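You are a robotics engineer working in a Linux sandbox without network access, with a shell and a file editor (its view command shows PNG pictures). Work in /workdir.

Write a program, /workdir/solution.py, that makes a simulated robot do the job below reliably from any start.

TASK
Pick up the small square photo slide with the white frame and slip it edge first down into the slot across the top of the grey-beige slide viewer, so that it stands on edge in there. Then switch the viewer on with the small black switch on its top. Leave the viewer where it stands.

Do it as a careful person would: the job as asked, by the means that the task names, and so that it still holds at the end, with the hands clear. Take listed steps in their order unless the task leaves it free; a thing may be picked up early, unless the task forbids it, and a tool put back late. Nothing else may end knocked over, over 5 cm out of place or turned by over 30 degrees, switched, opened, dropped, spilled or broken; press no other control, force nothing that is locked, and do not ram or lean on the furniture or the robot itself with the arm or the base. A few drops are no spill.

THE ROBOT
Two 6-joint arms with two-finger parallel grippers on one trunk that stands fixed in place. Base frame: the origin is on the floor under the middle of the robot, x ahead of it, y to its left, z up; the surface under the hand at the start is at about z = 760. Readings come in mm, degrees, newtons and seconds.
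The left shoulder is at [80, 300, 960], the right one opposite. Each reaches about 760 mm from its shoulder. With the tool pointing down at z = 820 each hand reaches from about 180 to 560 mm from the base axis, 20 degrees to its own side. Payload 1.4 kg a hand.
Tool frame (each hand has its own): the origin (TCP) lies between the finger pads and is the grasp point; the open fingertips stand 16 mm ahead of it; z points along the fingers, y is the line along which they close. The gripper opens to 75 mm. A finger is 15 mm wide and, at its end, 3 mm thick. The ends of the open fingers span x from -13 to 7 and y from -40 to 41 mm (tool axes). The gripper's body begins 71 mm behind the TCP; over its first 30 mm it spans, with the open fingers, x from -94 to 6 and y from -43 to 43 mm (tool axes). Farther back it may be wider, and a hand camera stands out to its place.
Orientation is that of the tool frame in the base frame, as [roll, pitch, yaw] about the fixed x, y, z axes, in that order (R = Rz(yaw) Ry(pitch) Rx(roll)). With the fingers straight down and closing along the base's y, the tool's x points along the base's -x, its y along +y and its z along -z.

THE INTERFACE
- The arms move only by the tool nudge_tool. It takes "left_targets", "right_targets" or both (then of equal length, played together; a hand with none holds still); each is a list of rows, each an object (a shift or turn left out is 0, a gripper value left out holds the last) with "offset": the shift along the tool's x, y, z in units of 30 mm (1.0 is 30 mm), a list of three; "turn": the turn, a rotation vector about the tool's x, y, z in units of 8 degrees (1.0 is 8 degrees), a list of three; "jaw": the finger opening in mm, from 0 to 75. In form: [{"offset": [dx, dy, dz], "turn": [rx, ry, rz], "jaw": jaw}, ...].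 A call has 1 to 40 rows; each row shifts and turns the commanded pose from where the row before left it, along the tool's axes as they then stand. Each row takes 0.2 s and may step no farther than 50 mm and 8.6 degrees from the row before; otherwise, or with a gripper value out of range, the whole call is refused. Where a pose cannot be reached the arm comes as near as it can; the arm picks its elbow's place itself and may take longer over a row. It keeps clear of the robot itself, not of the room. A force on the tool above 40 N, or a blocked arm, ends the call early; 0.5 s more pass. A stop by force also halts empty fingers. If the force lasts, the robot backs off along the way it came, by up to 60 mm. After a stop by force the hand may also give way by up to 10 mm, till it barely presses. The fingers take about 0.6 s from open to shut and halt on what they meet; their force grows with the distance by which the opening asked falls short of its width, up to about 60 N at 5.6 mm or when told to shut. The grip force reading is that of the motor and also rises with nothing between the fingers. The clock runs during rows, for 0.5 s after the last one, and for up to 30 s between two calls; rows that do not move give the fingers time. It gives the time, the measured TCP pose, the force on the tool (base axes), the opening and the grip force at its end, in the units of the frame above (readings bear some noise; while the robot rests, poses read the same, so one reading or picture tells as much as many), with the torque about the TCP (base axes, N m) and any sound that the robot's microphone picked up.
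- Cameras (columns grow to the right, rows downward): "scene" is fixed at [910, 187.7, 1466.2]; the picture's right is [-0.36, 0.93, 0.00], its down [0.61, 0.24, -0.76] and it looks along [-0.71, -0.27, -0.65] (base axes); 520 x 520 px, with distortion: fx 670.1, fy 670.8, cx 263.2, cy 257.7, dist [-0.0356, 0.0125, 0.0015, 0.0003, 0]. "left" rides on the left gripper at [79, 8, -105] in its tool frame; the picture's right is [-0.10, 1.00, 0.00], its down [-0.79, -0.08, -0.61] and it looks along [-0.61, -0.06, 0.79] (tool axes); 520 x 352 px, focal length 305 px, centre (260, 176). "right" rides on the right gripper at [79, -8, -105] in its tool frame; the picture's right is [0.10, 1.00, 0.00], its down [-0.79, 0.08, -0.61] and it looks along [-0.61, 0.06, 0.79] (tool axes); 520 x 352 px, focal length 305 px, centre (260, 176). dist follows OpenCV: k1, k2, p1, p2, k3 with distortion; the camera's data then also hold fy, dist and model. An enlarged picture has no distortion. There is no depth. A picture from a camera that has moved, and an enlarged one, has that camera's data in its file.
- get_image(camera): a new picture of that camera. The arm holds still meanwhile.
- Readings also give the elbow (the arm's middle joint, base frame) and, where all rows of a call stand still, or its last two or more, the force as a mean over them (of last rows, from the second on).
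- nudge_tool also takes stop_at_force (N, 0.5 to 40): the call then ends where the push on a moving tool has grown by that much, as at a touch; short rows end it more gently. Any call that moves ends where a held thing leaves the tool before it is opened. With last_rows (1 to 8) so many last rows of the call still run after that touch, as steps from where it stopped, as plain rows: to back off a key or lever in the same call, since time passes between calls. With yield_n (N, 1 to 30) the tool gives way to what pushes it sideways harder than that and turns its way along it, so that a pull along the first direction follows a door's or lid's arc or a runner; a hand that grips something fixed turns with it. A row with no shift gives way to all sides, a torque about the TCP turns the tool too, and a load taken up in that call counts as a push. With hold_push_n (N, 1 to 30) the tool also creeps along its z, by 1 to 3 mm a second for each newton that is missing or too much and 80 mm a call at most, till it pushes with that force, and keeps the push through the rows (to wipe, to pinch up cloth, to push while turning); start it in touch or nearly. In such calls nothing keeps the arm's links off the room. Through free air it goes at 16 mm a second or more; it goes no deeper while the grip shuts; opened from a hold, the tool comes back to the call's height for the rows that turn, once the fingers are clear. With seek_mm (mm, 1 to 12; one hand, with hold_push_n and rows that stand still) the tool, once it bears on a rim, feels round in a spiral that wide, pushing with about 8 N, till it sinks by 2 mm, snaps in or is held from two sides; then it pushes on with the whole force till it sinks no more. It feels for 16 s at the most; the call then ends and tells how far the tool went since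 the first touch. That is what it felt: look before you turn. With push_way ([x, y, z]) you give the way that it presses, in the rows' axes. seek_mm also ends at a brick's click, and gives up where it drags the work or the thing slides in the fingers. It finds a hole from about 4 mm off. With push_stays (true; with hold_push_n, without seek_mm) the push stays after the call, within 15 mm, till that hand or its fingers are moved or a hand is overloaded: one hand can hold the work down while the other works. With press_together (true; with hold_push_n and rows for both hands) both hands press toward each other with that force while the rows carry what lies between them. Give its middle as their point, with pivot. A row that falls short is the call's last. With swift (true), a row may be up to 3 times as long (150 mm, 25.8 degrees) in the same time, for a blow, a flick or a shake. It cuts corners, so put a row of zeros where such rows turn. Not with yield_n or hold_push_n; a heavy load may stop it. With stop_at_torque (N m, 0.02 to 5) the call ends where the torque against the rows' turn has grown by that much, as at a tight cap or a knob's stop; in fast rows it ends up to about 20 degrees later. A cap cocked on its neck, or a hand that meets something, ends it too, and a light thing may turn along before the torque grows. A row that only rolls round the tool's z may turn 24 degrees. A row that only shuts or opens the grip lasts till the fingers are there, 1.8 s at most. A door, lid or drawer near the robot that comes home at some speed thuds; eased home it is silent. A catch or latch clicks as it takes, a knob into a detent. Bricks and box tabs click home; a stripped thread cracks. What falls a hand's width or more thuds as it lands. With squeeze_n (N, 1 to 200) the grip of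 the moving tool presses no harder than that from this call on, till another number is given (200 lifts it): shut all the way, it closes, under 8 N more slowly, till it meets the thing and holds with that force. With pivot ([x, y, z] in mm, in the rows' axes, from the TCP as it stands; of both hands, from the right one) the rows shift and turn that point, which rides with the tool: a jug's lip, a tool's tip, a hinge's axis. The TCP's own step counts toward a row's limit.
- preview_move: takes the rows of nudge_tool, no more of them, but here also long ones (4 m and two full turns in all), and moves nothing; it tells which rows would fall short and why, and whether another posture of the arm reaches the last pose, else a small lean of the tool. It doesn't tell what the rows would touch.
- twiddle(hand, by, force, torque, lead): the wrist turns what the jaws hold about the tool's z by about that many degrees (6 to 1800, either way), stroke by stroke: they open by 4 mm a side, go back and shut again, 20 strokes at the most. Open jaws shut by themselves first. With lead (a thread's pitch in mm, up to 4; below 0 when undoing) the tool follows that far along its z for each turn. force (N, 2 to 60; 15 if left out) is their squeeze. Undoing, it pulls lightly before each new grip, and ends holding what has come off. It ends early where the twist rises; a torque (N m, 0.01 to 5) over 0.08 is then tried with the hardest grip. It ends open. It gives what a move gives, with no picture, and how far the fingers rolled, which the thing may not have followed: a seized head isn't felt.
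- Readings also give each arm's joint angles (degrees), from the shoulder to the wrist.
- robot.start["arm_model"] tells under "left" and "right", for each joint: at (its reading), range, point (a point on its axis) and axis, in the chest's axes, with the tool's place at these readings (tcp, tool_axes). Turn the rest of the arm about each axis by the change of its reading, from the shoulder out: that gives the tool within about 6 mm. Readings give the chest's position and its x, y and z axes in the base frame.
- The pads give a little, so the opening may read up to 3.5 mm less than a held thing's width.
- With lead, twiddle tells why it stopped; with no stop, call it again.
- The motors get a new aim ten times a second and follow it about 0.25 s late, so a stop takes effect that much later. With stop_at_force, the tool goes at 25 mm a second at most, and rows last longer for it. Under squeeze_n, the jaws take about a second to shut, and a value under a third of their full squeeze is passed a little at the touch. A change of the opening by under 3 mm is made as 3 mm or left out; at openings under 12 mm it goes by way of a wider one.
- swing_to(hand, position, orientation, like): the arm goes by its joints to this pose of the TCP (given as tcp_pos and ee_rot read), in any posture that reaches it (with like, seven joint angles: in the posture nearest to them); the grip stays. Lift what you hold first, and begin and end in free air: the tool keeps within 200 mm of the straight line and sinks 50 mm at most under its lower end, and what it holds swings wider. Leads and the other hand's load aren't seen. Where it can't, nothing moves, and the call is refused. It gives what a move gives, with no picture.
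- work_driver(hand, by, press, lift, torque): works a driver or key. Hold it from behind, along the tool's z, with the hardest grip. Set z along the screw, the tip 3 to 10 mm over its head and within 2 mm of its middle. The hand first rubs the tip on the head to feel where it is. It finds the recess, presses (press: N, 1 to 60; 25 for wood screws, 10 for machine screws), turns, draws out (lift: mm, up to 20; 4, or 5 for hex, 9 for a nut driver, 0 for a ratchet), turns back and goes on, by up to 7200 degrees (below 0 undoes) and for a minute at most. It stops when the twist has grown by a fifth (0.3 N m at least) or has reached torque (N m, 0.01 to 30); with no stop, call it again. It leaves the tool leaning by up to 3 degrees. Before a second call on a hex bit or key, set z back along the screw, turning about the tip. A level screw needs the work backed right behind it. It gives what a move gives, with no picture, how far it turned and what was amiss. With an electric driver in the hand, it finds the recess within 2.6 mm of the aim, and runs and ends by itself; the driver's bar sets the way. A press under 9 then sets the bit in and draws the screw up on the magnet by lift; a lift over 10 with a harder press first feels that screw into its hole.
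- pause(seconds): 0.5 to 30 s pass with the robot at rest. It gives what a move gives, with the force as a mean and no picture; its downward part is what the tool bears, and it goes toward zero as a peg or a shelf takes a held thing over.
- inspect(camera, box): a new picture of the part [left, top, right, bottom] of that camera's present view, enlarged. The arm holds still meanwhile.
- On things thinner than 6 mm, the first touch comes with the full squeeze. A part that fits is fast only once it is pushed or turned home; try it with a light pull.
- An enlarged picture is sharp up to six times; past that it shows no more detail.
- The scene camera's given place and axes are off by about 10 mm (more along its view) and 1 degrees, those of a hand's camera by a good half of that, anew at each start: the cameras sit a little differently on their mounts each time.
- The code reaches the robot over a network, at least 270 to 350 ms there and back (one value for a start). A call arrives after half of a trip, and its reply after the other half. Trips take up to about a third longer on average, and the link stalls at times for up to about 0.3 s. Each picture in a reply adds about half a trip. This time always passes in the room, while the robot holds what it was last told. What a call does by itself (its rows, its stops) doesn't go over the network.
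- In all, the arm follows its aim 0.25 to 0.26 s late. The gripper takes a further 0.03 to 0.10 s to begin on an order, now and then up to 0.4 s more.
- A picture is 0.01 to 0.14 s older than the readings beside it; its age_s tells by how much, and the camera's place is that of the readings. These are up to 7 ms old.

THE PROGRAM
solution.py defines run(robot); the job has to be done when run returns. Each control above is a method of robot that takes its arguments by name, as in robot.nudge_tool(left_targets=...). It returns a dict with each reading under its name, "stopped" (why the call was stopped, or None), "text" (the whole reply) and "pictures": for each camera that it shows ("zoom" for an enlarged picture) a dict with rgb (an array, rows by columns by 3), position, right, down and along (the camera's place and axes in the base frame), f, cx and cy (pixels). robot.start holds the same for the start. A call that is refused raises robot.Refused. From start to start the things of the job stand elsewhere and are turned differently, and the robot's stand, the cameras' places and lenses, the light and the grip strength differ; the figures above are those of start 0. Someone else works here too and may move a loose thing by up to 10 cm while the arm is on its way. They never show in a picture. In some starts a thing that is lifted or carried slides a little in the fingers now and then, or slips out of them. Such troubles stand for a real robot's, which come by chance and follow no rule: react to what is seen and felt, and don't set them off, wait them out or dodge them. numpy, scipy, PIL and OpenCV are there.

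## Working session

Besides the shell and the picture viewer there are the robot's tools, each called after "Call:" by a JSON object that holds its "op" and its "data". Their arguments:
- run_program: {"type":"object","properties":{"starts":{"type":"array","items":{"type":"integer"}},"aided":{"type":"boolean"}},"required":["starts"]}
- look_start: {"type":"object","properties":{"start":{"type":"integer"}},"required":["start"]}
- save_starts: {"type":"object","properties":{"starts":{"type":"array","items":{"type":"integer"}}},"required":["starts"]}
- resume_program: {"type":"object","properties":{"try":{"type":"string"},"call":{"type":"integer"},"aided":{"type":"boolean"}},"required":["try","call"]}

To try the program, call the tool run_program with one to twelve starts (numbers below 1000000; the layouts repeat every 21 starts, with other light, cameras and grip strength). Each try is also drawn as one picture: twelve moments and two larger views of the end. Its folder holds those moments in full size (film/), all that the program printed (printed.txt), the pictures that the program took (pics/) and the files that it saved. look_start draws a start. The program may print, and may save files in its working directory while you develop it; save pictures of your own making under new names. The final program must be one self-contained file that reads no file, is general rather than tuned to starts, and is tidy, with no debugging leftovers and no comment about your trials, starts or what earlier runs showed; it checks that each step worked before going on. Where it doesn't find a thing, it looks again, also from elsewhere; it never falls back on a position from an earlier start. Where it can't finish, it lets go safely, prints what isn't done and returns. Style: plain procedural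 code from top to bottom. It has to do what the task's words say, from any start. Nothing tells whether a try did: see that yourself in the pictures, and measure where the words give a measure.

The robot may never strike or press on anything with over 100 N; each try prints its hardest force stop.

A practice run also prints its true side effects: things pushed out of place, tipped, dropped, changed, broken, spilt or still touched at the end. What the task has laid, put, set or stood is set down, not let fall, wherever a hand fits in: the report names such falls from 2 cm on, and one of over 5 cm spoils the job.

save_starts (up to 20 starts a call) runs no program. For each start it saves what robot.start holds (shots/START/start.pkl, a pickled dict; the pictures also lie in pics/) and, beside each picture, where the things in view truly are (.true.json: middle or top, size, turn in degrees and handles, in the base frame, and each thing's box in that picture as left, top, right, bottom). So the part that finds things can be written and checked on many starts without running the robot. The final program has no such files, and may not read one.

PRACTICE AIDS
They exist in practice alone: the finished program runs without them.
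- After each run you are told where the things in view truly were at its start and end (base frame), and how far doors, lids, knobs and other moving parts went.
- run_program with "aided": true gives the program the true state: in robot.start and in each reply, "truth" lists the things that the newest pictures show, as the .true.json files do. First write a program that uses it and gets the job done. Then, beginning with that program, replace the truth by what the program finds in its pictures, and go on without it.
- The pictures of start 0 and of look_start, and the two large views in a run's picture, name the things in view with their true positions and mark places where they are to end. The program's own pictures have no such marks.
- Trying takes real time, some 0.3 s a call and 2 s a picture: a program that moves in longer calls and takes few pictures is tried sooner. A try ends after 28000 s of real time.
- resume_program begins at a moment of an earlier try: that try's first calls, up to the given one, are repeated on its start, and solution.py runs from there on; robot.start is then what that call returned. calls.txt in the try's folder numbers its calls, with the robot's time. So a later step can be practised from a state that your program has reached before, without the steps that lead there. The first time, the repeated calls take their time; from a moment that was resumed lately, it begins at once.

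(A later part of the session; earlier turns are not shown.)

```bash
cd /workdir && cat dev/build.sh && wc -l dev/p*.py && cat dev/p0_models.py dev/p1_motion.py
```

```text
cd /workdir/dev
cat p0_models.py p1_motion.py p2_vision.py p3_plan.py p4_look.py p5_task.py $1 > ../solution.py
python3 -c "import ast;ast.parse(open('/workdir/solution.py').read())"
   33 dev/p0_models.py
  217 dev/p1_motion.py
  273 dev/p2_vision.py
  192 dev/p3_plan.py
  171 dev/p4_look.py
  317 dev/p5_task.py
 1203 total
import cv2
import numpy as np
from scipy.spatial.transform import Rotation

UP = np.array([0.0, 0.0, 1.0])
TABLE = 760.0
DEAD_BAND = np.array([0.18, 0.52, 0.22, 0.0, 0.35, 0.0])
MARGIN_SHARE = np.array([1.0, 1.0, 4.0, 1.0, 1.0, 1.0])
STIFFNESS = np.array([80.0, 80.0, 80.0, 10.0, 10.0, 10.0])

SLIDE, THICK, OUTLINE = 50.0, 3.0, 1.0
WINDOWS = [(34.0, 23.0), (23.0, 34.0)]
STANDING = np.array([(0.0, 0.0, -1.0), (0.0, -1.0, 0.0), (-1.0, 0.0, 0.0)])

FLOOR, MOUTH = 22.0, 50.0
BLOCKS = [((3.5, -50, 0), (78.5, 50, 85.5), 7.5),
          ((-33.5, -50, 0), (-3.5, 50, MOUTH), 3.5),
          ((-3.5, 28, FLOOR), (3.5, 50, MOUTH), 0.0),
          ((-3.5, -50, FLOOR), (3.5, -28, MOUTH), 0.0)]
ROCKER, PRESS, RING = np.array([(47.5, 25, 85), (39, 25, 93), (52, 25, 92)])
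ROCKER_BOX, ROCKER_TILT = ((-12, -7.5, 0), (12, 7.5, 6.5), 1.5), 12.0

FINGER = [(16, -9, 3), (-2, -18, 8), (-32, -46, 21), (-52, -72, 28), (-62, -94, 29), (-71, -94, 29)]
TIP = np.array([5.0, 1.58, 14.0])
HEEL, TOE = np.array([-9.0, 0.0, 16.0]), np.array([6.0, 0.0, 16.0])
HAND_BOXES = [((-94, -75, -101), (6, 75, -71)), ((-75, -32, -250), (-15, 32, -101)),
              ((-130, -35, -220), (-45, 35, -150)), ((6, -28, -122), (96, 28, -88))]

BITE, APPROACH_JAW, SQUEEZE, AIM = 9.0, 66.0, 20.0, 0.5
SLOT_LEANS, OTHER_LEANS = (30, 25), (0, 10, -10, 20, -20, -30)
SWITCH_LEANS = (-17, -22, -27, -32, -38, -45)
VIEWPOINTS = [(330, -15, 930, -8), (330, 150, 930, -5), (380, 75, 920, -5), (270, 40, 930, 0),
              (380, 235, 915, -3), (440, 160, 920, -12), (450, 60, 930, -20), (290, 270, 930, 0)]


class Setback(Exception):
    """A step did not work out; the text says what was seen or felt."""


# ---------------------------------------------------------------- poses

def turn(degrees):
    return Rotation.from_rotvec(degrees, degrees=True).as_matrix()


def turn_of(matrix):
    return Rotation.from_matrix(matrix[:3, :3]).as_rotvec(degrees=True)


def pose(place=(0, 0, 0), axes=np.eye(3)):
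    result = np.eye(4)
    result[:3, :3], result[:3, 3] = axes, place
    return result


def carry(frame, points):
    return np.asarray(points, float) @ frame[:3, :3].T + frame[:3, 3]


def shifted(frame, by):
    return pose(by) @ frame


def gap(start, goal):
    """Shift (mm) and turn (degrees) from one pose to another, in base axes."""
    return np.r_[goal[:3, 3] - start[:3, 3], turn_of(goal[:3, :3] @ start[:3, :3].T)]


def stepped(start, step):
    return pose(start[:3, 3] + step[:3], turn(step[3:]) @ start[:3, :3])


def unit(vectors):
    return vectors / np.maximum(np.linalg.norm(vectors, axis=-1, keepdims=True), 1e-9)


def leaning(heading, lean):
    """Tool axes with the camera's side toward the heading and the fingers leaning that way."""
    return turn([0, 0, heading]) @ turn([0, -lean, 0]) @ np.diag([1.0, -1.0, -1.0])


def levelling(up):
    """The least turn that makes this direction vertical."""
    axis = np.cross(up, UP)
    return turn(unit(axis) * np.degrees(np.arctan2(np.linalg.norm(axis), up[2])))


# ---------------------------------------------------------------- arms

def make_arm(robot, hand):
    model = robot.start["arm_model"][hand]
    used = np.linalg.norm(model["axis"], axis=1) > 0.5
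    chest = pose(robot.start["chest position"], np.array(robot.start["chest axes"]).T)
    arm = {"robot": robot, "hand": hand, "side": 1 if hand == "left" else -1,
           "home": np.array(model["at"])[used], "range": np.array(model["range"])[used],
           "points": carry(chest, model["point"])[used],
           "axes": unit(np.array(model["axis"])[used] @ chest[:3, :3].T),
           "tool": chest @ pose(model["tcp"], turn(turn_of(np.array(model["tool_axes"]).T))),
           "tilt": np.eye(3), "usual_tilt": np.eye(3), "way": np.zeros(6),
           "held": None, "viewer": None, "parked": False}
    arm["joints"] = arm["aim"] = arm["home"]
    take_readings(arm, robot.start)
    arm["aim"] = arm["joints"]
    arm["lens"] = robot.start["pictures"][hand]
    arm["eye"] = np.linalg.inv(arm["read"]) @ camera_pose(arm["lens"])
    return arm


def forward(arm, joints):
    """Tool pose at these joint angles, and its change per degree of each joint."""
    chain, points, axes = np.eye(4), [], []
    turns = turn(arm["axes"] * (joints - arm["home"])[:, None])
    for point, axis, rotation in zip(arm["points"], arm["axes"], turns):
        points.append(carry(chain, point))
        axes.append(chain[:3, :3] @ axis)
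        chain = chain @ pose(point - rotation @ point, rotation)
    tool = chain @ arm["tool"]
    return tool, np.c_[np.radians(np.cross(axes, tool[:3, 3] - points)), axes].T


def solve(arm, goal, joints, margin=2.0):
    """Joint angles for a pose as the motors read it, or None out of reach.

    The elbow keeps a wider margin than the other joints, since a straight arm is hard to steer.
    """
    weight = np.array([1, 1, 1, 4, 4, 4.0])
    low, high = arm["range"][:, 0] + margin * MARGIN_SHARE, arm["range"][:, 1] - margin * MARGIN_SHARE
    for _ in range(30):
        tool, slope = forward(arm, joints)
        miss, slope = gap(tool, goal) * weight, slope * weight[:, None]
        if np.abs(miss).max() < 0.01:
            return joints
        step = np.linalg.solve(slope.T @ slope + 0.01 * np.eye(6), slope.T @ miss)
        joints = np.clip(joints + step / max(1.0, np.abs(step).max() / 20), low, high)
    return None


def take_readings(arm, reply):
    hand = arm["hand"]
    axes = Rotation.from_euler("xyz", reply[hand + "_ee_rot"], degrees=True).as_matrix()
    arm["read"] = pose(reply[hand + "_tcp_pos"], axes)
    arm["jaw"] = reply[hand + "_grip_width"]
    arm["force"] = np.array(reply[hand + "_contact_force"])
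    arm["reply"] = reply
    joints = solve(arm, arm["read"], arm["joints"], margin=-10.0)
    arm["joints"] = arm["joints"] if joints is None else joints


def righted(arm, read):
    """A pose as the motors read it, corrected by the tilt that the camera last measured."""
    return pose(read[:3, 3], arm["tilt"] @ read[:3, :3])


def tool_pose(arm):
    return righted(arm, arm["read"])


def eye_pose(arm):
    return tool_pose(arm) @ arm["eye"]


def joints_for(arm, goal, near=None, margin=2.0):
    as_read = pose(goal[:3, 3], arm["tilt"].T @ goal[:3, :3])
    return solve(arm, as_read, arm["joints"] if near is None else near, margin)


def play(arm, aims, jaw=None, **options):
    """Send a list of joint aims as rows."""
    last, rows, arm["parked"] = forward(arm, arm["aim"])[0], [], False
    for aim in aims:
        goal = forward(arm, aim)[0]
        whole, start = gap(last, goal), last
        count = int(max(np.linalg.norm(whole[:3]) / 45, np.linalg.norm(whole[3:]) / 8.3)) + 1
        for part in range(1, count + 1):
            here = stepped(start, whole * part / count)
            step = np.linalg.inv(last) @ here
            rows.append({"offset": (step[:3, 3] / 30).tolist(), "turn": (turn_of(step) / 8).tolist()})
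            last = here
    if jaw is not None:
        rows[0]["jaw"] = float(jaw)
    for first in range(0, len(rows), 40):
        reply = arm["robot"].nudge_tool(**{arm["hand"] + "_targets": rows[first:first + 40]}, **options)
        take_readings(arm, reply)
        if reply["stopped"] or "out of reach" in reply["text"]:
            arm["aim"], arm["way"] = arm["joints"], np.zeros(6)
            raise Setback(reply["stopped"] or "the arm fell short of a pose")
    arm["aim"] = aims[-1]


def push(arm, force, shift):
    """Add a force (N) and a shift (mm) at the fingertips; each joint's spring is led by its share of the force."""
    tool, slope = forward(arm, arm["joints"])
    lever = np.degrees(slope[:3].T) + np.cross(slope[3:].T, tool[:3, :3] @ TOE)
    lead = np.degrees(lever @ arm["tilt"].T @ force / 1000 / STIFFNESS)
    lead += np.linalg.lstsq(slope, np.r_[shift, 0, 0, 0], rcond=None)[0]
    play(arm, [arm["aim"] + lead / 2, arm["aim"] + lead])


def ease_off(arm, aim):
    """Take back a push by returning to the joint aims from before it."""
    play(arm, list(np.linspace(arm["aim"], aim, 5)[1:]))


def set_jaw(arm, jaw, **options):
    play(arm, [arm["aim"]] * 5, jaw, **options)


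def follow(arm, path, jaw=None, gain=1.0):
    """Go through a list of joint angles, leading each joint by its friction's dead band."""
    start = arm["joints"]
    base = arm["aim"] - DEAD_BAND * arm["way"]
    aims, last = [], start
    for joints in path:
        way = np.clip((joints - last) * len(path) / 0.4, -1, 1)
        arm["way"] = arm["way"] + np.abs(way) * (np.sign(way) - arm["way"])
        aims.append(base + gain * (joints - start) + DEAD_BAND * arm["way"])
        last = joints
    low, high = arm["range"][:, 0] + 0.5, arm["range"][:, 1] - 0.5
    play(arm, [np.clip(aim, low, high) for aim in aims], jaw)


def glide(arm, goal, pace=10.0, gain=1.0):
    """Go straight to a pose, pace mm a row."""
    start, path = tool_pose(arm), [arm["joints"]]
    whole = gap(start, goal)
    count = int(max(np.linalg.norm(whole[:3]) / pace, np.linalg.norm(whole[3:]) / 6)) + 1
    for part in range(1, count + 1):
        path.append(joints_for(arm, stepped(start, whole * part / count), path[-1], margin=0.5))
        if path[-1] is None:
            raise Setback("a pose is out of the arm's reach")
    follow(arm, path[1:], gain=gain)


def settle(arm, goal, pace=10.0, within=1.0):
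    """Glide to a pose and correct until the readings agree with it."""
    for attempt in range(4):
        glide(arm, goal, pace, gain=0.6 if attempt else 1.0)
        miss = gap(tool_pose(arm), goal)
        if np.abs(miss[:3]).max() < within and np.abs(miss[3:]).max() < within / 2:
            return


def sweep(start, goal):
    count = int(np.abs(goal - start).max() / 5) + 1
    return [start + (goal - start) * part / count for part in range(1, count + 1)]


def camera_pose(picture):
    axes = np.c_[picture["right"], picture["down"], picture["along"]]
    return pose(picture["position"], turn(turn_of(axes)))
```

```bash
cd /workdir && cat dev/p3_plan.py
```

```text
# ---------------------------------------------------------------- planning

def square(frame, margin=0.0):
    """Corners of the slide at this pose, moved out by a margin."""
    return carry(frame, np.array([(1, 1, 0), (1, -1, 0), (-1, -1, 0), (-1, 1, 0)]) * (SLIDE / 2 + margin))


def hand_points(jaw, held=None):
    """Points all over the fingers, the gripper's body, its camera, the wrist and a held slide."""
    points = [] if held is None else [square(held)]
    for side in (1, -1):
        sections = finger_sections(jaw, side)
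        rings = np.linspace(sections[:-1], sections[1:], 4)
        points.append(np.linspace(rings[:, :, :2], rings[:, :, 2:], 6).reshape(-1, 3))
    for low, high in HAND_BOXES:
        marks = [np.linspace(first, last, int((last - first) / 22) + 2) for first, last in zip(low, high)]
        points.append(np.reshape(np.meshgrid(*marks), (3, -1)).T)
    return np.concatenate(points)


def room(tool, viewer, points):
    """Least distance of these points on the tool from the viewer and its switch."""
    if viewer is None:
        return carry(tool, points)[:, 2].min() - TABLE - ROCKER[2]
    points = carry(np.linalg.inv(viewer) @ tool, points)
    return min(viewer_distance(points).min(), np.linalg.norm(points - ROCKER, axis=1).min() - 14)


def route(arm, end, points):
    """Joint angles on the way to these, with the shoulder lifted to pass over things, or None."""
    best, least = None, np.inf
    for lift in (0, 7, 14, 21, 28):
        raised = np.array([0, -lift, 0, 0, 0, 0])
        corners = [arm["joints"], arm["joints"] + raised, end + raised, end] if lift else [arm["joints"], end]
        path = [joints for first, second in zip(corners, corners[1:]) for joints in sweep(first, second)]
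        tools = [righted(arm, forward(arm, joints)[0]) for joints in path]
        spaces = np.minimum([room(tool, arm["viewer"], points) for tool in tools],
                            [carry(tool, points)[:, 2].min() - TABLE for tool in tools])
        cost = (np.maximum(45 - spaces, 0) ** 2).sum() / 45 + lift / 2
        if spaces.min() > 8 and cost < least:
            best, least = path, cost
    return best


def travel(arm, goal, jaw=None):
    end = joints_for(arm, goal, arm["home"])
    points = hand_points(max(arm["jaw"], jaw or 0), arm["held"])
    path = None if end is None else route(arm, end, points)
    if path is None:
        raise Setback("there is no clear way to a pose")
    follow(arm, path, jaw)


def way_out(grip):
    """The direction in which the hand leaves a grip: one from which its camera still sees the place."""
    return UP if grip[2, 0] >= 0 else -grip[:3, 2]


def headroom(arm, start, joints, way, most=110):
    """How far the hand can go this way from a pose."""
    for height in range(0, most, 10):
        joints = joints_for(arm, shifted(start, (height + 10) * way), joints, margin=4.0)
        if joints is None:
            return height
    return most


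def quarters(slide):
    return [slide @ pose(axes=turn([0, 0, angle])) for angle in (0, 90, 180, 270)]


def grip_for(lean):
    """The tool's pose in the slide's frame: a fingertip at each side, down on the table.

    At a lean that suits the slot the fingers take the rear end, and the slide's x points to the free one.
    """
    axes = leaning(0, lean)
    tip = [BITE - SLIDE / 2 if lean in SLOT_LEANS else 0.0, 0.0, -THICK / 2]
    return pose(tip - axes @ (HEEL if lean >= 0 else TOE), axes)


def grip_cost(arm, grip, jaw=APPROACH_JAW):
    """How awkward it is to come down to this pose; infinite if it can't be done."""
    joints = joints_for(arm, grip, arm["home"], margin=5.0)
    top = 0 if joints is None else headroom(arm, grip, joints, way_out(grip))
    if top < 40:
        return np.inf
    points = hand_points(jaw)
    spaces = [room(shifted(grip, height * way_out(grip)), arm["viewer"], points) for height in np.linspace(0, top, 5)]
    if min(spaces) < 10 or spaces[-1] < 25:
        return np.inf
    spare = (np.abs(arm["range"].T - joints) / MARGIN_SHARE).min()
    return max(20 - spare, 0) / 2 + max(25 - min(spaces), 0) + (110 - top) / 15


def best_grip(arms, slide, tried):
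    """The arm (the first one by preference), side of the slide and lean that serve best, or None.

    Grips like those already tried count as worse; the chosen one is added to them.
    """
    options = []
    for rank, arm in enumerate(arms):
        for lean in SLOT_LEANS + OTHER_LEANS:
            for side in quarters(slide):
                grip = side @ grip_for(lean)
                cost = grip_cost(arm, grip) + 6 * rank
                cost += SLOT_LEANS[0] - lean if lean in SLOT_LEANS else 22 + abs(lean) / 4
                cost += 15 * sum(hand == arm["hand"] and np.abs(gap(grip, old)).max() < 12 for hand, old in tried)
                options.append((cost, arm, side, lean))
    cost, arm, side, lean = min(options, key=lambda option: option[0])
    if cost > 55:
        return None
    tried.append((arm["hand"], side @ grip_for(lean)))
    return arm, side, lean


def clear_of(viewer, places):
    """Level distance of places on the table from the viewer."""
    return viewer_distance(carry(np.linalg.inv(viewer), places) * [1, 1, 0] + [0, 0, 15])


def best_drag(arms, slide):
    """The arm, its pose with the fingertips on the slide, and the shift that takes the slide to open table."""
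    place, viewer, options = slide[:3, 3], arms[0]["viewer"], []
    side = 1 if place[1] > viewer[1, 3] else -1
    goal = [viewer[0, 3] - 5, viewer[1, 3] + side * 190, place[2]]
    shifts = [turn([0, 0, angle]) @ [75, 0, 0] for angle in range(0, 360, 15)]
    shifts = [by for by in shifts if clear_of(viewer, np.linspace(place, place + by, 9)[1:]).min()
              > min(clear_of(viewer, place), 50)]
    by = min(shifts, key=lambda by: np.linalg.norm(place + by - goal), default=np.zeros(3))
    for arm in arms:
        for heading in range(0, 360, 20):
            for lean in (-38, -25, -10, 10, 25):
                axes = leaning(heading, lean)
                touch = pose(place + THICK / 2 * UP - axes @ (HEEL if lean >= 0 else TOE), axes)
                cost = sum(grip_cost(arm, shifted(touch, by * part), 0) for part in (0, 0.5, 1))
                options.append((cost + abs(lean) / 4, arm, touch))
    cost, arm, touch = min(options, key=lambda option: option[0])
    if cost == np.inf:
        raise Setback("no hand can get at the slide where it lies")
    return arm, touch, by


def resting_place(arm):
    """Where on the table beside the viewer the held slide can be laid and then taken to suit the slot."""
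    options, side, viewer = [], arm["side"], arm["viewer"]
    for ahead, aside in [(-35, 170), (-35, 210), (-5, 190), (-5, 240)]:
        place = [viewer[0, 3] + ahead, side * max(side * viewer[1, 3] + aside, aside), TABLE + THICK / 2]
        for heading in range(65, 160, 15):
            slide = pose(place, turn([0, 0, -side * heading]))
            again = max(grip_cost(arm, slide @ pose(axes=turn([0, 0, error])) @ grip_for(SLOT_LEANS[0]))
                        for error in (-8, 8))
            options += [(again + grip_cost(arm, laid @ np.linalg.inv(arm["held"])) / 2, laid)
                        for laid in quarters(slide) if again < np.inf]
    cost, laid = min(options + [(np.inf, None)], key=lambda option: option[0])
    if cost == np.inf:
        raise Setback("there is no place to lay the slide")
    return laid


def in_slot(x, z, tip):
    """The slide's pose in the viewer's frame, with its lower edge here and its top tipped off the wall."""
    axes = turn([0, -tip, 0]) @ STANDING
    return pose([x, 0, z] - axes[:, 0] * SLIDE / 2, axes)


def holding_at(arm, x, z, tip):
    """The tool's pose that holds the slide so."""
    return arm["viewer"] @ in_slot(x, z, tip) @ np.linalg.inv(arm["held"])


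def lower_edge(arm):
    """The two ends of the held slide's free edge, in the viewer's frame."""
    return square(np.linalg.inv(arm["viewer"]) @ tool_pose(arm) @ arm["held"])[:2]


def over_rocker(arm, lean, height):
    """The tool's pose with the fingers' lowest corner this high over the rocker's raised end."""
    axes = leaning(180, lean)
    return arm["viewer"] @ pose(PRESS + height * UP - axes @ TOE, axes)


def switch_lean(arm):
    """The least lean at which this arm reaches the rocker with ease, or None."""
    return next((lean for lean in SWITCH_LEANS
                 if joints_for(arm, over_rocker(arm, lean, 36), arm["home"], margin=5.0) is not None), None)


def toe_place(arm):
    return carry(np.linalg.inv(arm["viewer"]) @ tool_pose(arm), TOE)
```

```bash
cd /workdir && cat dev/p5_task.py
```

```text
# ---------------------------------------------------------------- the job's steps

def rise(arm, way=UP):
    """Take the hand up out of the things on the table."""
    tool = tool_pose(arm)
    height = headroom(arm, tool, arm["joints"], way, int(np.clip(TABLE + 115 - tool[2, 3], 0, 110)))
    if height:
        glide(arm, shifted(tool, height * way), pace=12)


def park(arm):
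    if not arm["parked"]:
        travel(arm, pose([300, 380 * arm["side"], 930], leaning(180, 0)))
        arm["parked"] = True


def change_to(arms, arm):
    """Let this arm do the next step; gives the change from the last arm's measures to its own."""
    if arm is arms[0]:
        return np.eye(4)
    before = arm["viewer"] = arms[0]["viewer"]
    arms.reverse()
    park(arms[1])
    face_viewer(arm)
    return arm["viewer"] @ np.linalg.inv(before)


def survey(arm, want_slide=True):
    """Look over the table until the viewer and the lying slide have been seen; gives the slide or None.

    A slide near the viewer is measured in one picture with it, if there is one that shows both.
    """
    found, slide, arm["tilt"] = False, None, arm["usual_tilt"]
    for x, y, z, lean in VIEWPOINTS:
        goal = pose([x, y * arm["side"], z], leaning(180, lean))
        if joints_for(arm, goal, arm["home"]) is None:
            continue
        travel(arm, goal, 75 if arm["held"] is None else None)
        picture = look(arm, hidden=behind_slide(arm))
        seen = find_viewer(arm, picture)
        found = found or seen
        if found and not want_slide:
            break
        lying = find_slide(arm, picture) if found else None
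        if lying is not None:
            slide = lying
            if seen or clear_of(arm["viewer"], slide[:3, 3]) > 90:
                break
    if not found:
        arm["usual_tilt"] = np.eye(3)
        raise Setback("the viewer was not found")
    return slide


def face_viewer(arm):
    """Bring an empty hand before the viewer and measure it with that hand's own camera."""
    arm["tilt"] = arm["usual_tilt"]
    for lean in (-22, -32, -40):
        goal = arm["viewer"] @ pose([-75, 0, 155], leaning(180, lean))
        if joints_for(arm, goal, arm["home"]) is not None:
            travel(arm, goal, 75)
            if find_viewer(arm, look(arm)):
                return
    survey(arm, want_slide=False)


def hover(arm, slide, grip):
    """Bring the open hand over a pose in the slide's frame, and measure the slide from there."""
    goal = slide @ grip
    joints = joints_for(arm, goal, arm["home"])
    if joints is None:
        raise Setback("the slide is out of this arm's reach")
    travel(arm, shifted(goal, headroom(arm, goal, joints, way_out(goal), 100) * way_out(goal)), APPROACH_JAW)
    return track_slide(arm, slide, 35)


def tips_off(arm, slide, grip):
    """How far each fingertip's lowest corner is from its place at this grip, in the slide's axes."""
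    tips = (HEEL if grip[2, 0] >= 0 else TOE) + np.outer([1, -1], [0, arm["jaw"] / 2, 0])
    return carry(np.linalg.inv(slide) @ tool_pose(arm), tips) - carry(grip, tips)


def pick(arm, slide, lean):
    """Come down on the slide, looking again at each stage, and lift it by two edges."""
    grip = grip_for(lean)
    slide = hover(arm, slide, grip)
    for height in (30, 7, 7, 7, 7, 7, 7):
        settle(arm, shifted(slide @ grip, height * way_out(slide @ grip)), within=0.8 + height / 15)
        slide = track_slide(arm, slide, 6 + height / 4)
        off = tips_off(arm, slide, grip)
        if height < 10 and np.abs(off - height * way_out(grip))[:, :2].max() < 2.2 and np.ptp(off[:, 2]) < 1.5:
            break
    for _ in range(4):
        before = off[:, 2].max()
        glide(arm, shifted(tool_pose(arm), -slide[:3, :3] @ (off.mean(axis=0) + [0, 0, 4])), pace=4)
        slide = track_slide(arm, slide, 6)
        off = tips_off(arm, slide, grip)
        if off[:, 2].max() < 1.0 or before - 0.7 < off[:, 2].max() < 2.5:
            break
    if np.abs(off[:, :2]).max() > 5 or off[:, 2].max() > 2.5:
        raise Setback("the fingers did not come down beside the slide")
    arm["held"] = np.linalg.inv(tool_pose(arm)) @ slide
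    set_jaw(arm, 0, squeeze_n=SQUEEZE)
    check_hold(arm, lit=True)
    glide(arm, shifted(tool_pose(arm), 15 * way_out(slide @ grip)), pace=5)
    rise(arm, way_out(slide @ grip))
    check_hold(arm, lit=True)


def touch_down(arm, goal):
    """Lower the hand at about this pose until its fingertips, or what they hold, bear on something."""
    settle(arm, shifted(goal, 18 * UP), within=2.0)
    for _ in range(8):
        height = arm["read"][2, 3]
        glide(arm, shifted(tool_pose(arm), -5 * UP), pace=3)
        if arm["read"][2, 3] > height - 1.0 and height < goal[2, 3] + 10:
            break


def drag(arm, slide, touch, by):
    """Set the shut fingertips on the slide and draw it over the table."""
    grip = np.linalg.inv(slide) @ touch
    slide = hover(arm, slide, grip)
    set_jaw(arm, 0)
    touch_down(arm, slide @ grip)
    glide(arm, shifted(tool_pose(arm), by), pace=6)
    rise(arm, way_out(touch))


def let_go(arm):
    arm["held"] = None
    set_jaw(arm, APPROACH_JAW - 4)


def lay_down(arm):
    """Set the held slide on the table, where and how it can be taken to suit the slot."""
    laid = resting_place(arm)
    goal = laid @ np.linalg.inv(arm["held"])
    travel(arm, shifted(goal, 40 * way_out(goal)))
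    check_hold(arm, lit=True)
    touch_down(arm, laid @ np.linalg.inv(arm["held"]))
    let_go(arm)
    rise(arm, way_out(goal))


def present(arm):
    """Carry the held slide round the viewer's corner and bring it upright before the wall."""
    arm["tilt"] = arm["usual_tilt"]
    aside = toe_place(arm)[1]
    if abs(aside) > 90:
        travel(arm, shifted(holding_at(arm, -35, 90, -22), arm["viewer"][:3, 1] * np.clip(aside, -130, 130)))
    travel(arm, holding_at(arm, -40, 100, -22))
    check_hold(arm)
    try:
        track_viewer(arm, [8, 8, 8, 2, 2, 4], 1.0)
    except Setback:
        survey(arm, want_slide=False)
        travel(arm, holding_at(arm, -40, 100, -22))
        track_viewer(arm, [8, 8, 8, 2, 2, 4], 1.0)
    settle(arm, holding_at(arm, -18, 72, 0), within=2.0)
    check_hold(arm)
    track_viewer(arm, [3, 3, 3, 1, 0.6, 1.5], 0.8)


def sight_slot(arm):
    check_hold(arm, rear_block(arm))
    track_viewer(arm, [2, 2, 2, 0.5, 0.3, 0.7], 0.5)
    return lower_edge(arm)


def enter_slot(arm):
    """Line the slide's edge up with the slot and start it in; if it meets the rim, try nearer the wall."""
    for aim in (AIM, AIM + 1.5, AIM + 3):
        settle(arm, holding_at(arm, aim - 4, MOUTH + 7, 2), pace=6)
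        for _ in range(8):
            ends = sight_slot(arm)
            if np.abs(ends[:, 0] - aim).max() < 1.2 and abs(ends[:, 1].mean()) < 1.2 and ends[0, 2] < MOUTH + 6:
                break
            settle(arm, holding_at(arm, aim, MOUTH + 3.5, 2), pace=4, within=0.8)
        above = arm["aim"]
        glide(arm, holding_at(arm, aim, MOUTH - 10, 2), pace=3)
        if sight_slot(arm)[:, 2].max() < MOUTH - 3:
            return
        ease_off(arm, above)
    raise Setback("the slide did not go into the slot")


def seat(arm):
    """Lower the slide down the slot, which guides it, as far as the fingers may go, and let go."""
    edge = lower_edge(arm).mean(axis=0)
    depth = min(edge[2] - FLOOR, toe_place(arm)[2] - MOUTH - 2)
    goal = shifted(tool_pose(arm), arm["viewer"][:3, :3] @ [-0.7, -edge[1] / 2, -depth])
    for _ in range(3):
        if gap(tool_pose(arm), goal)[2] < -2.5:
            glide(arm, goal, pace=4)
    let_go(arm)
    glide(arm, shifted(tool_pose(arm), arm["viewer"][:3, :3] @ [-20, 0, 30]))
    rise(arm)


def recover(arm):
    """Bring the hand up, and empty, after a setback."""
    if abs(arm["jaw"] - SLIDE + 1) > 2.5:
        arm["held"] = None
    rise(arm)
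    if arm["held"] is not None:
        lay_down(arm)


def fetch(arms, slide, tried):
    """Whether the slide has been taken to suit the slot; if not, it has been moved to where it can be."""
    arms[1]["viewer"] = arms[0]["viewer"]
    choice = best_grip(arms, slide, tried)
    if choice is None:
        arm, touch, by = best_drag(arms, slide)
        change = change_to(arms, arm)
        drag(arm, change @ slide, change @ touch, by)
        return False
    arm, side, lean = choice
    pick(arm, change_to(arms, arm) @ side, lean)
    if lean not in SLOT_LEANS:
        lay_down(arm)
    return lean in SLOT_LEANS


def load_viewer(arms):
    """Get the slide into the slot, starting over from a fresh look after each setback."""
    tried = []
    for _ in range(14):
        try:
            recover(arms[0])
            park(arms[1])
            slide = survey(arms[0])
            if slide is not None:
                if not fetch(arms, slide, tried):
                    continue
                present(arms[0])
                enter_slot(arms[0])
                seat(arms[0])
            face_viewer(arms[0])
            if stands_in_slot(arms[0]):
                return
            if slide is None:
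                change_to(arms, arms[1])
            raise Setback("the slide is not seen standing in the slot")
        except Setback as setback:
            print("Looking again:", setback)
    raise Setback("the slide could not be put into the slot")


def press_rocker(arm, lean):
    """Set the shut fingers on the rocker's raised end and push harder until it clicks or they slip."""
    settle(arm, over_rocker(arm, lean, 8), within=1.5)
    settle(arm, over_rocker(arm, lean, 3), pace=3, within=0.8)
    above = arm["aim"]
    glide(arm, over_rocker(arm, lean, -4), pace=3)
    for _ in range(15):
        drift = toe_place(arm) - PRESS
        if "click" in arm["reply"]["text"] or np.abs(drift[:2]).max() > 6 or drift[2] < -9:
            break
        back = (np.clip(drift, -1, 1) - drift) * [1, 1, 0]
        push(arm, -2.3 * UP, arm["viewer"][:3, :3] @ back)
    ease_off(arm, above)
    glide(arm, over_rocker(arm, lean, 22))


def switch_on(arms):
    """Press the rocker until it is seen to be on."""
    for attempt in range(7):
        try:
            rise(arms[0])
            arms[1]["viewer"] = arms[0]["viewer"]
            best, other = sorted(arms, key=lambda arm: -(switch_lean(arm) or -90))
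            arm = other if attempt % 3 == 2 and switch_lean(other) else best
            if attempt and arm is arms[0]:
                face_viewer(arm)
            change_to(arms, arm)
            lean = switch_lean(arm)
            if lean is None:
                raise Setback("the hand does not reach the switch")
            travel(arm, over_rocker(arm, lean, 34), 0)
            if rocker_is_on(arm, 32):
                return
            for _ in range(8):
                settle(arm, over_rocker(arm, lean, 22), within=1.5)
                if rocker_is_on(arm, 22):
                    return
                if np.abs(toe_place(arm) - PRESS)[:2].max() < 2:
                    break
            press_rocker(arm, lean)
            if rocker_is_on(arm, 25):
                return
            raise Setback("the switch did not flip")
        except Setback as setback:
            print("Looking again:", setback)
    raise Setback("the switch could not be pressed")


def run(robot):
    arms = [make_arm(robot, hand) for hand in ("right", "left")]
    left_to_do = ["the slide is not in the slot", "the viewer is not switched on"]
    try:
        for arm in arms:
            calibrate(arm)
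        load_viewer(arms)
        left_to_do.pop(0)
        switch_on(arms)
        print("Done: the slide stands in the slot and the viewer is on.")
    except (Setback, robot.Refused) as setback:
        print("Not done:", " and ".join(left_to_do) + ":", setback)
    try:
        recover(arms[0])
        park(arms[0])
    except (Setback, robot.Refused) as setback:
        print("The hand could not be taken clear:", setback)
```

```bash
cd /workdir && cat dev/p4_look.py; cat dev/dbg.py
```

```text
# ---------------------------------------------------------------- looking

def look(arm, points=None, hidden=()):
    """A picture from the hand, enlarged around these points if any.

    The fingers are blanked in it, and so is what lies behind each set of hidden points.
    """
    size, camera = np.array(arm["lens"]["rgb"].shape[1::-1], float), np.linalg.inv(eye_pose(arm))
    low, share = np.zeros(2), 1.0
    if points is not None:
        pixels = np.clip(project(arm["lens"], carry(camera, points)), 0, size)
        share = np.clip((np.ptp(pixels, axis=0) / size).max(), 0.2, 1.0)
        low = np.clip((pixels.min(axis=0) + pixels.max(axis=0) - share * size) / 2, 0, (1 - share) * size)
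    reply = arm["robot"].inspect(camera=arm["hand"], box=np.r_[low, low + share * size].round(1).tolist())
    picture = reply["pictures"]["zoom"]
    hulls = hand_hulls(arm["eye"], arm["jaw"]) + [carry(camera, hull) for hull in hidden]
    picture["clear"] = uncovered(picture, hulls)
    return picture


def corners_of(viewer, low, high):
    return carry(viewer, np.reshape(np.meshgrid(*zip(low, high)), (3, -1)).T)


def behind_slide(arm):
    return [] if arm["held"] is None else [square(tool_pose(arm) @ arm["held"], 1.5)]


def calibrate(arm):
    """Find the camera's true place on the hand from where it sees the fingertips, twice alike."""
    height, width = arm["lens"]["rgb"].shape[:2]
    box, eyes = [width / 4, height / 4, width * 3 / 4, height * 3 / 4], []
    for jaw in (None, 55, 75, 55, 75):
        if jaw:
            follow(arm, [joints_for(arm, shifted(tool_pose(arm), [8, 0, 0]))] * 3, jaw)
        picture = arm["robot"].inspect(camera=arm["hand"], box=box)["pictures"]["zoom"]
        eye = eye_from_tips(picture, arm["eye"], arm["jaw"])
        if eye is None:
            continue
        for other in eyes:
            if np.abs(gap(eye, other)).max() < 1.2:
                arm["eye"] = stepped(eye, gap(eye, other) / 2)
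                return
        eyes.append(eye)
    arm["eye"] = min(eyes, key=lambda eye: np.linalg.norm(gap(eye, arm["eye"])), default=arm["eye"])


def level_by(arm, seen, trust=1.0):
    """Right the arm's tilt by a level thing that its camera sees; gives that thing's pose."""
    arm["tilt"] = turn(trust * turn_of(levelling((eye_pose(arm) @ seen)[:3, 2]))) @ arm["tilt"]
    thing = eye_pose(arm) @ seen
    return pose(thing[:3, 3], levelling(thing[:3, 2]) @ thing[:3, :3])


def find_viewer(arm, picture):
    """Whether this picture, taken from above, shows the viewer; if so the arm keeps its pose."""
    found, hand = [], arm["read"][:3, 3]
    for guess in viewer_guesses(picture, eye_pose(arm)):
        seen, share, doubt = fit_edges(picture, guess, viewer_edges, [8, 6, 8, 3, 3, 5])
        viewer = eye_pose(arm) @ seen
        off_table = abs(viewer[:3, 2] @ (viewer[:3, 3] - hand) + hand[2] - TABLE - 2)
        if share > 0.75 and viewer[2, 2] > 0.985 and off_table < 20 and doubt[2] < 2:
            found.append((share - off_table / 200, seen))
    if found:
        arm["viewer"] = level_by(arm, max(found, key=lambda entry: entry[0])[1])
        arm["usual_tilt"] = arm["tilt"]
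    return bool(found)


def track_viewer(arm, spread, trust):
    """Measure the viewer anew, starting from where it is thought to be."""
    viewer = arm["viewer"]
    part = corners_of(viewer, (-34, -58, 35), (40, 58, 90)) if spread[0] < 5 else None
    picture = look(arm, part, behind_slide(arm))
    seen, share, _ = fit_edges(picture, np.linalg.inv(eye_pose(arm)) @ viewer, viewer_edges, spread)
    if share < 0.62:
        raise Setback("the viewer is not seen where it was")
    arm["viewer"] = level_by(arm, seen, trust)


def slide_outline(eye):
    return rectangle_edges(SLIDE, SLIDE, OUTLINE, 1)


def find_slide(arm, picture):
    """The pose of a slide that lies flat on the table in this picture, if it shows one."""
    camera, level, found = eye_pose(arm), arm["viewer"][2, 3] + THICK / 2, []
    for corners in white_squares(picture):
        guess = max(square_poses(picture, corners), key=lambda guess: (camera @ guess)[2, 2])
        sight = camera[:3, :3] @ guess[:3, 3]
        stretch = (level - camera[2, 3]) / sight[2]
        if (camera @ guess)[2, 2] < 0.9 or abs(stretch - 1) > 0.22 or np.linalg.norm(sight) > 480:
            continue
        seen, share, _ = fit_edges(picture, guess, slide_outline, [2, 2, 4, 5, 5, 2])
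        slide, sight = camera @ seen, camera[:3, :3] @ seen[:3, 3]
        if share > 0.8 and slide[2, 2] > 0.975:
            place = camera[:3, 3] + sight * (level - camera[2, 3]) / sight[2]
            found.append((share - abs(stretch - 1), pose(place, levelling(slide[:3, 2]) @ slide[:3, :3])))
    return max(found, key=lambda entry: entry[0])[1] if found else None


def track_slide(arm, slide, margin):
    """Measure the lying slide anew; it must be within this margin of where it is thought to be."""
    picture = look(arm, square(slide, margin))
    expected = np.linalg.inv(eye_pose(arm)) @ slide
    guesses = [guess for corners in white_squares(picture) for guess in square_poses(picture, corners)
               if guess[:3, 2] @ expected[:3, 2] > 0.9 and np.linalg.norm((guess - expected)[:3, 3]) < margin + 6]
    fits = [fit_edges(picture, guess, slide_outline, [2, 2, 4, 5, 5, 2]) for guess in guesses[:3] + [expected]]
    fits = [fit for fit in fits if fit[1] > 0.8 and fit[0][:3, 2] @ expected[:3, 2] > 0.975]
    if not fits:
        raise Setback("the slide is not where it was")
    seen, _, doubt = max(fits, key=lambda fit: fit[1])
    seen = level_by(arm, seen, 1 / (1 + (doubt[3:5].max() / 0.9) ** 4))
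    return min(quarters(seen), key=lambda side: np.linalg.norm(gap(side, slide)[3:]))


def fit_slide(arm, slide, spread, hidden=()):
    """The pose of the slide near this one, against any background, or None if it isn't there."""
    picture = look(arm, square(slide, 8), hidden)
    guess, outline = np.linalg.inv(eye_pose(arm)) @ slide, rectangle_edges(SLIDE, SLIDE, OUTLINE, 0)
    printed = [np.r_[outline, rectangle_edges(*window, THICK / 2, -1)] for window in WINDOWS]
    for faces in (printed, [outline]):
        fits = [fit_edges(picture, guess, lambda eye: edges, spread) for edges in faces]
        seen, share, _ = max(fits, key=lambda fit: fit[1])
        if share > 0.7:
            return eye_pose(arm) @ seen
    return None


def rear_block(arm):
    return [corners_of(arm["viewer"], *BLOCKS[1][:2])]


def check_hold(arm, hidden=(), lit=False):
    """Make sure that the slide is between the fingers, and see how it sits there.

    In shade a picture shows shifts of the slide well, but its tipping only when that is large.
    """
    if abs(arm["jaw"] - SLIDE + 1) > 2.5:
        raise Setback("the fingers do not hold the slide by its edges")
    expected = tool_pose(arm) @ arm["held"]
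    slide = fit_slide(arm, expected, [4, 1, 1.5, 3, 6, 2], hidden)
    if slide is not None:
        change = gap(np.eye(4), np.linalg.inv(expected) @ slide)
        if not lit and abs(change[2]) < 2 and abs(change[4]) < 6:
            change[2:5] = 0
        arm["held"] = arm["held"] @ stepped(np.eye(4), change)


def stands_in_slot(arm):
    seated = arm["viewer"] @ in_slot(0, FLOOR, 0)
    slide = fit_slide(arm, seated, [2, 2, 1.5, 1, 4, 2], rear_block(arm))
    return slide is not None and (np.abs(carry(np.linalg.inv(seated), slide[:3, 3])) < [6, 6, 10]).all()


def rocker_is_on(arm, span):
    """Whether the switch is on, as its white O shows; if it is off, its outline corrects the viewer's pose."""
    picture = look(arm, corners_of(arm["viewer"], ROCKER - [span, span, 0], ROCKER + [span, span, 12]))
    ring = find_ring(picture, np.linalg.inv(arm["viewer"]) @ eye_pose(arm))
    if ring is None:
        raise Setback("the switch's mark is not seen")
    if ring[2] > 1.0:
        return True
    guess = arm["viewer"] @ pose(ROCKER + np.r_[ring[:2] - RING[:2], 0], turn([0, ROCKER_TILT, 0]))
    seen, share, _ = fit_edges(picture, np.linalg.inv(eye_pose(arm)) @ guess, rocker_edges, [5, 3, 5, 0.5, 0.5, 1])
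    if share < 0.7:
        raise Setback("the switch's outline is not seen")
    arm["viewer"] = shifted(arm["viewer"], (eye_pose(arm) @ seen)[:3, 3] - carry(arm["viewer"], ROCKER))
    return False

import pickle, sys, time
def heading_of(frame): return np.degrees(np.arctan2(frame[1, 0], frame[0, 0]))
np.set_printoptions(precision=1, suppress=True, linewidth=200)
LOG, TRACE, MOVES = [], [], []
def T(*a): TRACE.append(' '.join(str(x) for x in a))
def stack():
    f, names = sys._getframe(2), []
    while f:
        if f.f_code.co_name in ('survey','face_viewer','pick','lay_down','present','enter_slot','seat','switch_on','drag','recover','check_hold','track_viewer','stands_in_slot','press_rocker','rocker_is_on'): names.append(f.f_code.co_name) if f.f_code.co_name not in names else 0
        f = f.f_back
    return '.'.join(names[::-1])
_look, _fit, _run, _level, _check, _play, _best, _cal = look, fit_edges, run, level_by, check_hold, play, best_grip, calibrate
class Spy:
    def __init__(s, r): s.r = r; s.last = None
    def __getattr__(s, n):
        a = getattr(s.r, n)
        if not callable(a) or n == 'Refused': return a
        def call(**k):
            s.last = a(**k); return s.last
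        return call
def TRUE(name):
    for t in LOG[-1]['truth'] or []:
        if t['name'] == name: return t
    return {}
def look(arm, points=None, hidden=()):
    p = _look(arm, points, hidden); r = arm['robot'].last
    LOG.append(dict(tag=stack(), hand=arm['hand'], pic={k: v for k, v in p.items() if k != 'clear'}, mask=np.packbits(np.isnan(p['clear'][..., 0])), read=arm['read'].copy(), tool=tool_pose(arm),
                    eye=arm['eye'].copy(), jaw=arm['jaw'], joints=arm['joints'], truth=r.get('truth'), fits=[], held=arm['held'], time=arm['reply'].get('time')))
    s, v = TRUE('photo slide'), TRUE('slide viewer')
    T('#%d' % (len(LOG) - 1), LOG[-1]['tag'], 't', LOG[-1]['time'], 'tcp', arm['read'][:3, 3], 'jaw', arm['jaw'], *(('S', s.get('centre'), s.get('tilt'), 'V', v.get('centre')) if r.get('truth') else ()))
    return p
def fit_edges(picture, guess, edges_for, spread):
    r = _fit(picture, guess, edges_for, spread)
    if LOG: LOG[-1]['fits'].append((r[0], edges_for(np.linalg.inv(r[0])[:3, 3]), r[1], r[2], guess, spread))
    return r
def level_by(arm, seen, trust=1.0):
    w = _level(arm, seen, trust); extra = ''
    if arm['held'] is not None:
        rel = np.linalg.inv(w) @ tool_pose(arm) @ arm['held']; extra = 'edge %s rot %s' % (carry(rel, [25, 0, 0]), turn_of(rel[:3, :3] @ STANDING.T))
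    T('     ', [round(float(f[2]), 2) for f in LOG[-1]['fits']], w[:3, 3], round(heading_of(w), 1), 'tilt', turn_of(arm['tilt'])[:2], 'trust %.1f' % trust, extra)
    return w
def check_hold(arm, hidden=(), lit=False):
    old = arm['held']; _check(arm, hidden, lit)
    f = max(LOG[-1]['fits'], key=lambda f: f[2])
    T('     ', [round(float(f[2]), 2) for f in LOG[-1]['fits']], 'held change', gap(np.eye(4), np.linalg.inv(old) @ arm['held']), 'raw', gap(np.eye(4), np.linalg.inv(f[4]) @ f[0])[2:5])
_stands, _ring, _press, _edge = stands_in_slot, find_ring, press_rocker, sight_slot
def stands_in_slot(arm):
    r = _stands(arm); f = max(LOG[-1]['fits'], key=lambda f: f[2])
    T('     ', [round(float(f[2]), 2) for f in LOG[-1]['fits']], r, gap(np.eye(4), np.linalg.inv(f[4]) @ f[0])); return r
def find_ring(p, c):
    r = _ring(p, c); T('      ring', r); return r
_on = rocker_is_on
def rocker_is_on(arm, span):
    old = arm['viewer']; r = _on(arm, span); T('      on', r, [round(float(f[2]), 2) for f in LOG[-1]['fits']], gap(old, arm['viewer'])[:3]); return r
def press_rocker(arm, lean):
    T('press', arm['hand'], lean); return _press(arm, lean)
def sight_slot(arm):
    r = _edge(arm); s, v = TRUE('photo slide'), TRUE('slide viewer')
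    if s and v: T('      EDGE est %.1f %.1f %.1f true' % tuple(r.mean(0)), '%.1f %.1f %.1f' % (s['centre'][0] + 25 * np.sin(np.radians(s['tilt'] - 90)) - v['centre'][0] + 22.5, s['centre'][1] - v['centre'][1], s['centre'][2] - 785))
    return r
def play(arm, aims, jaw=None, **options):
    try: _play(arm, aims, jaw, **options)
    except Setback as e:
        T('STOP', stack(), e, 't', arm['reply'].get('time'), arm['read'][:3, 3], arm['jaw']); raise
    finally:
        MOVES.append((arm['hand'], stack(), arm['aim'], arm['joints'], arm['force'], arm['reply'][arm['hand'] + '_moment']))
        heard = [l for l in arm['reply']['text'].split('\n') if 'heard' in l]
        if heard: T('HEARD', stack(), heard, 't', arm['reply'].get('time'))
        if 'press_rocker' in stack(): T('      toe', carry(np.linalg.inv(arm['viewer']) @ tool_pose(arm), TOE), 'F', arm['force'])
def best_grip(arms, slide, tried):
    r = _best(arms, slide, tried); T('GRIP', r and (r[0]['hand'], round(heading_of(r[1]) % 360), r[2]), 'at', slide[:2, 3]); return r
_drag, _tips = best_drag, tips_off
def best_drag(arms, slide):
    r = _drag(arms, slide); T('DRAG', r[0]['hand'], round(heading_of(r[1]) % 360), round(np.degrees(np.arcsin(r[1][2, 0]))), r[2]); return r
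def tips_off(arm, slide, grip):
    r = _tips(arm, slide, grip); TRACE[-1] += ' tips %s' % r.ravel(); return r
def calibrate(arm):
    old = arm['eye']; _cal(arm); T('eye', arm['hand'], gap(old, arm['eye']))
_print = print
def print(*a): T('PRINT', *a); _print(*a)
def run(robot):
    try: _run(Spy(robot))
    finally:
        pickle.dump(LOG, open('log.pkl', 'wb')); pickle.dump((MOVES, robot.start['arm_model']), open('moves.pkl', 'wb')); open('trace.txt', 'w').write('\n'.join(TRACE) + '\n')
```

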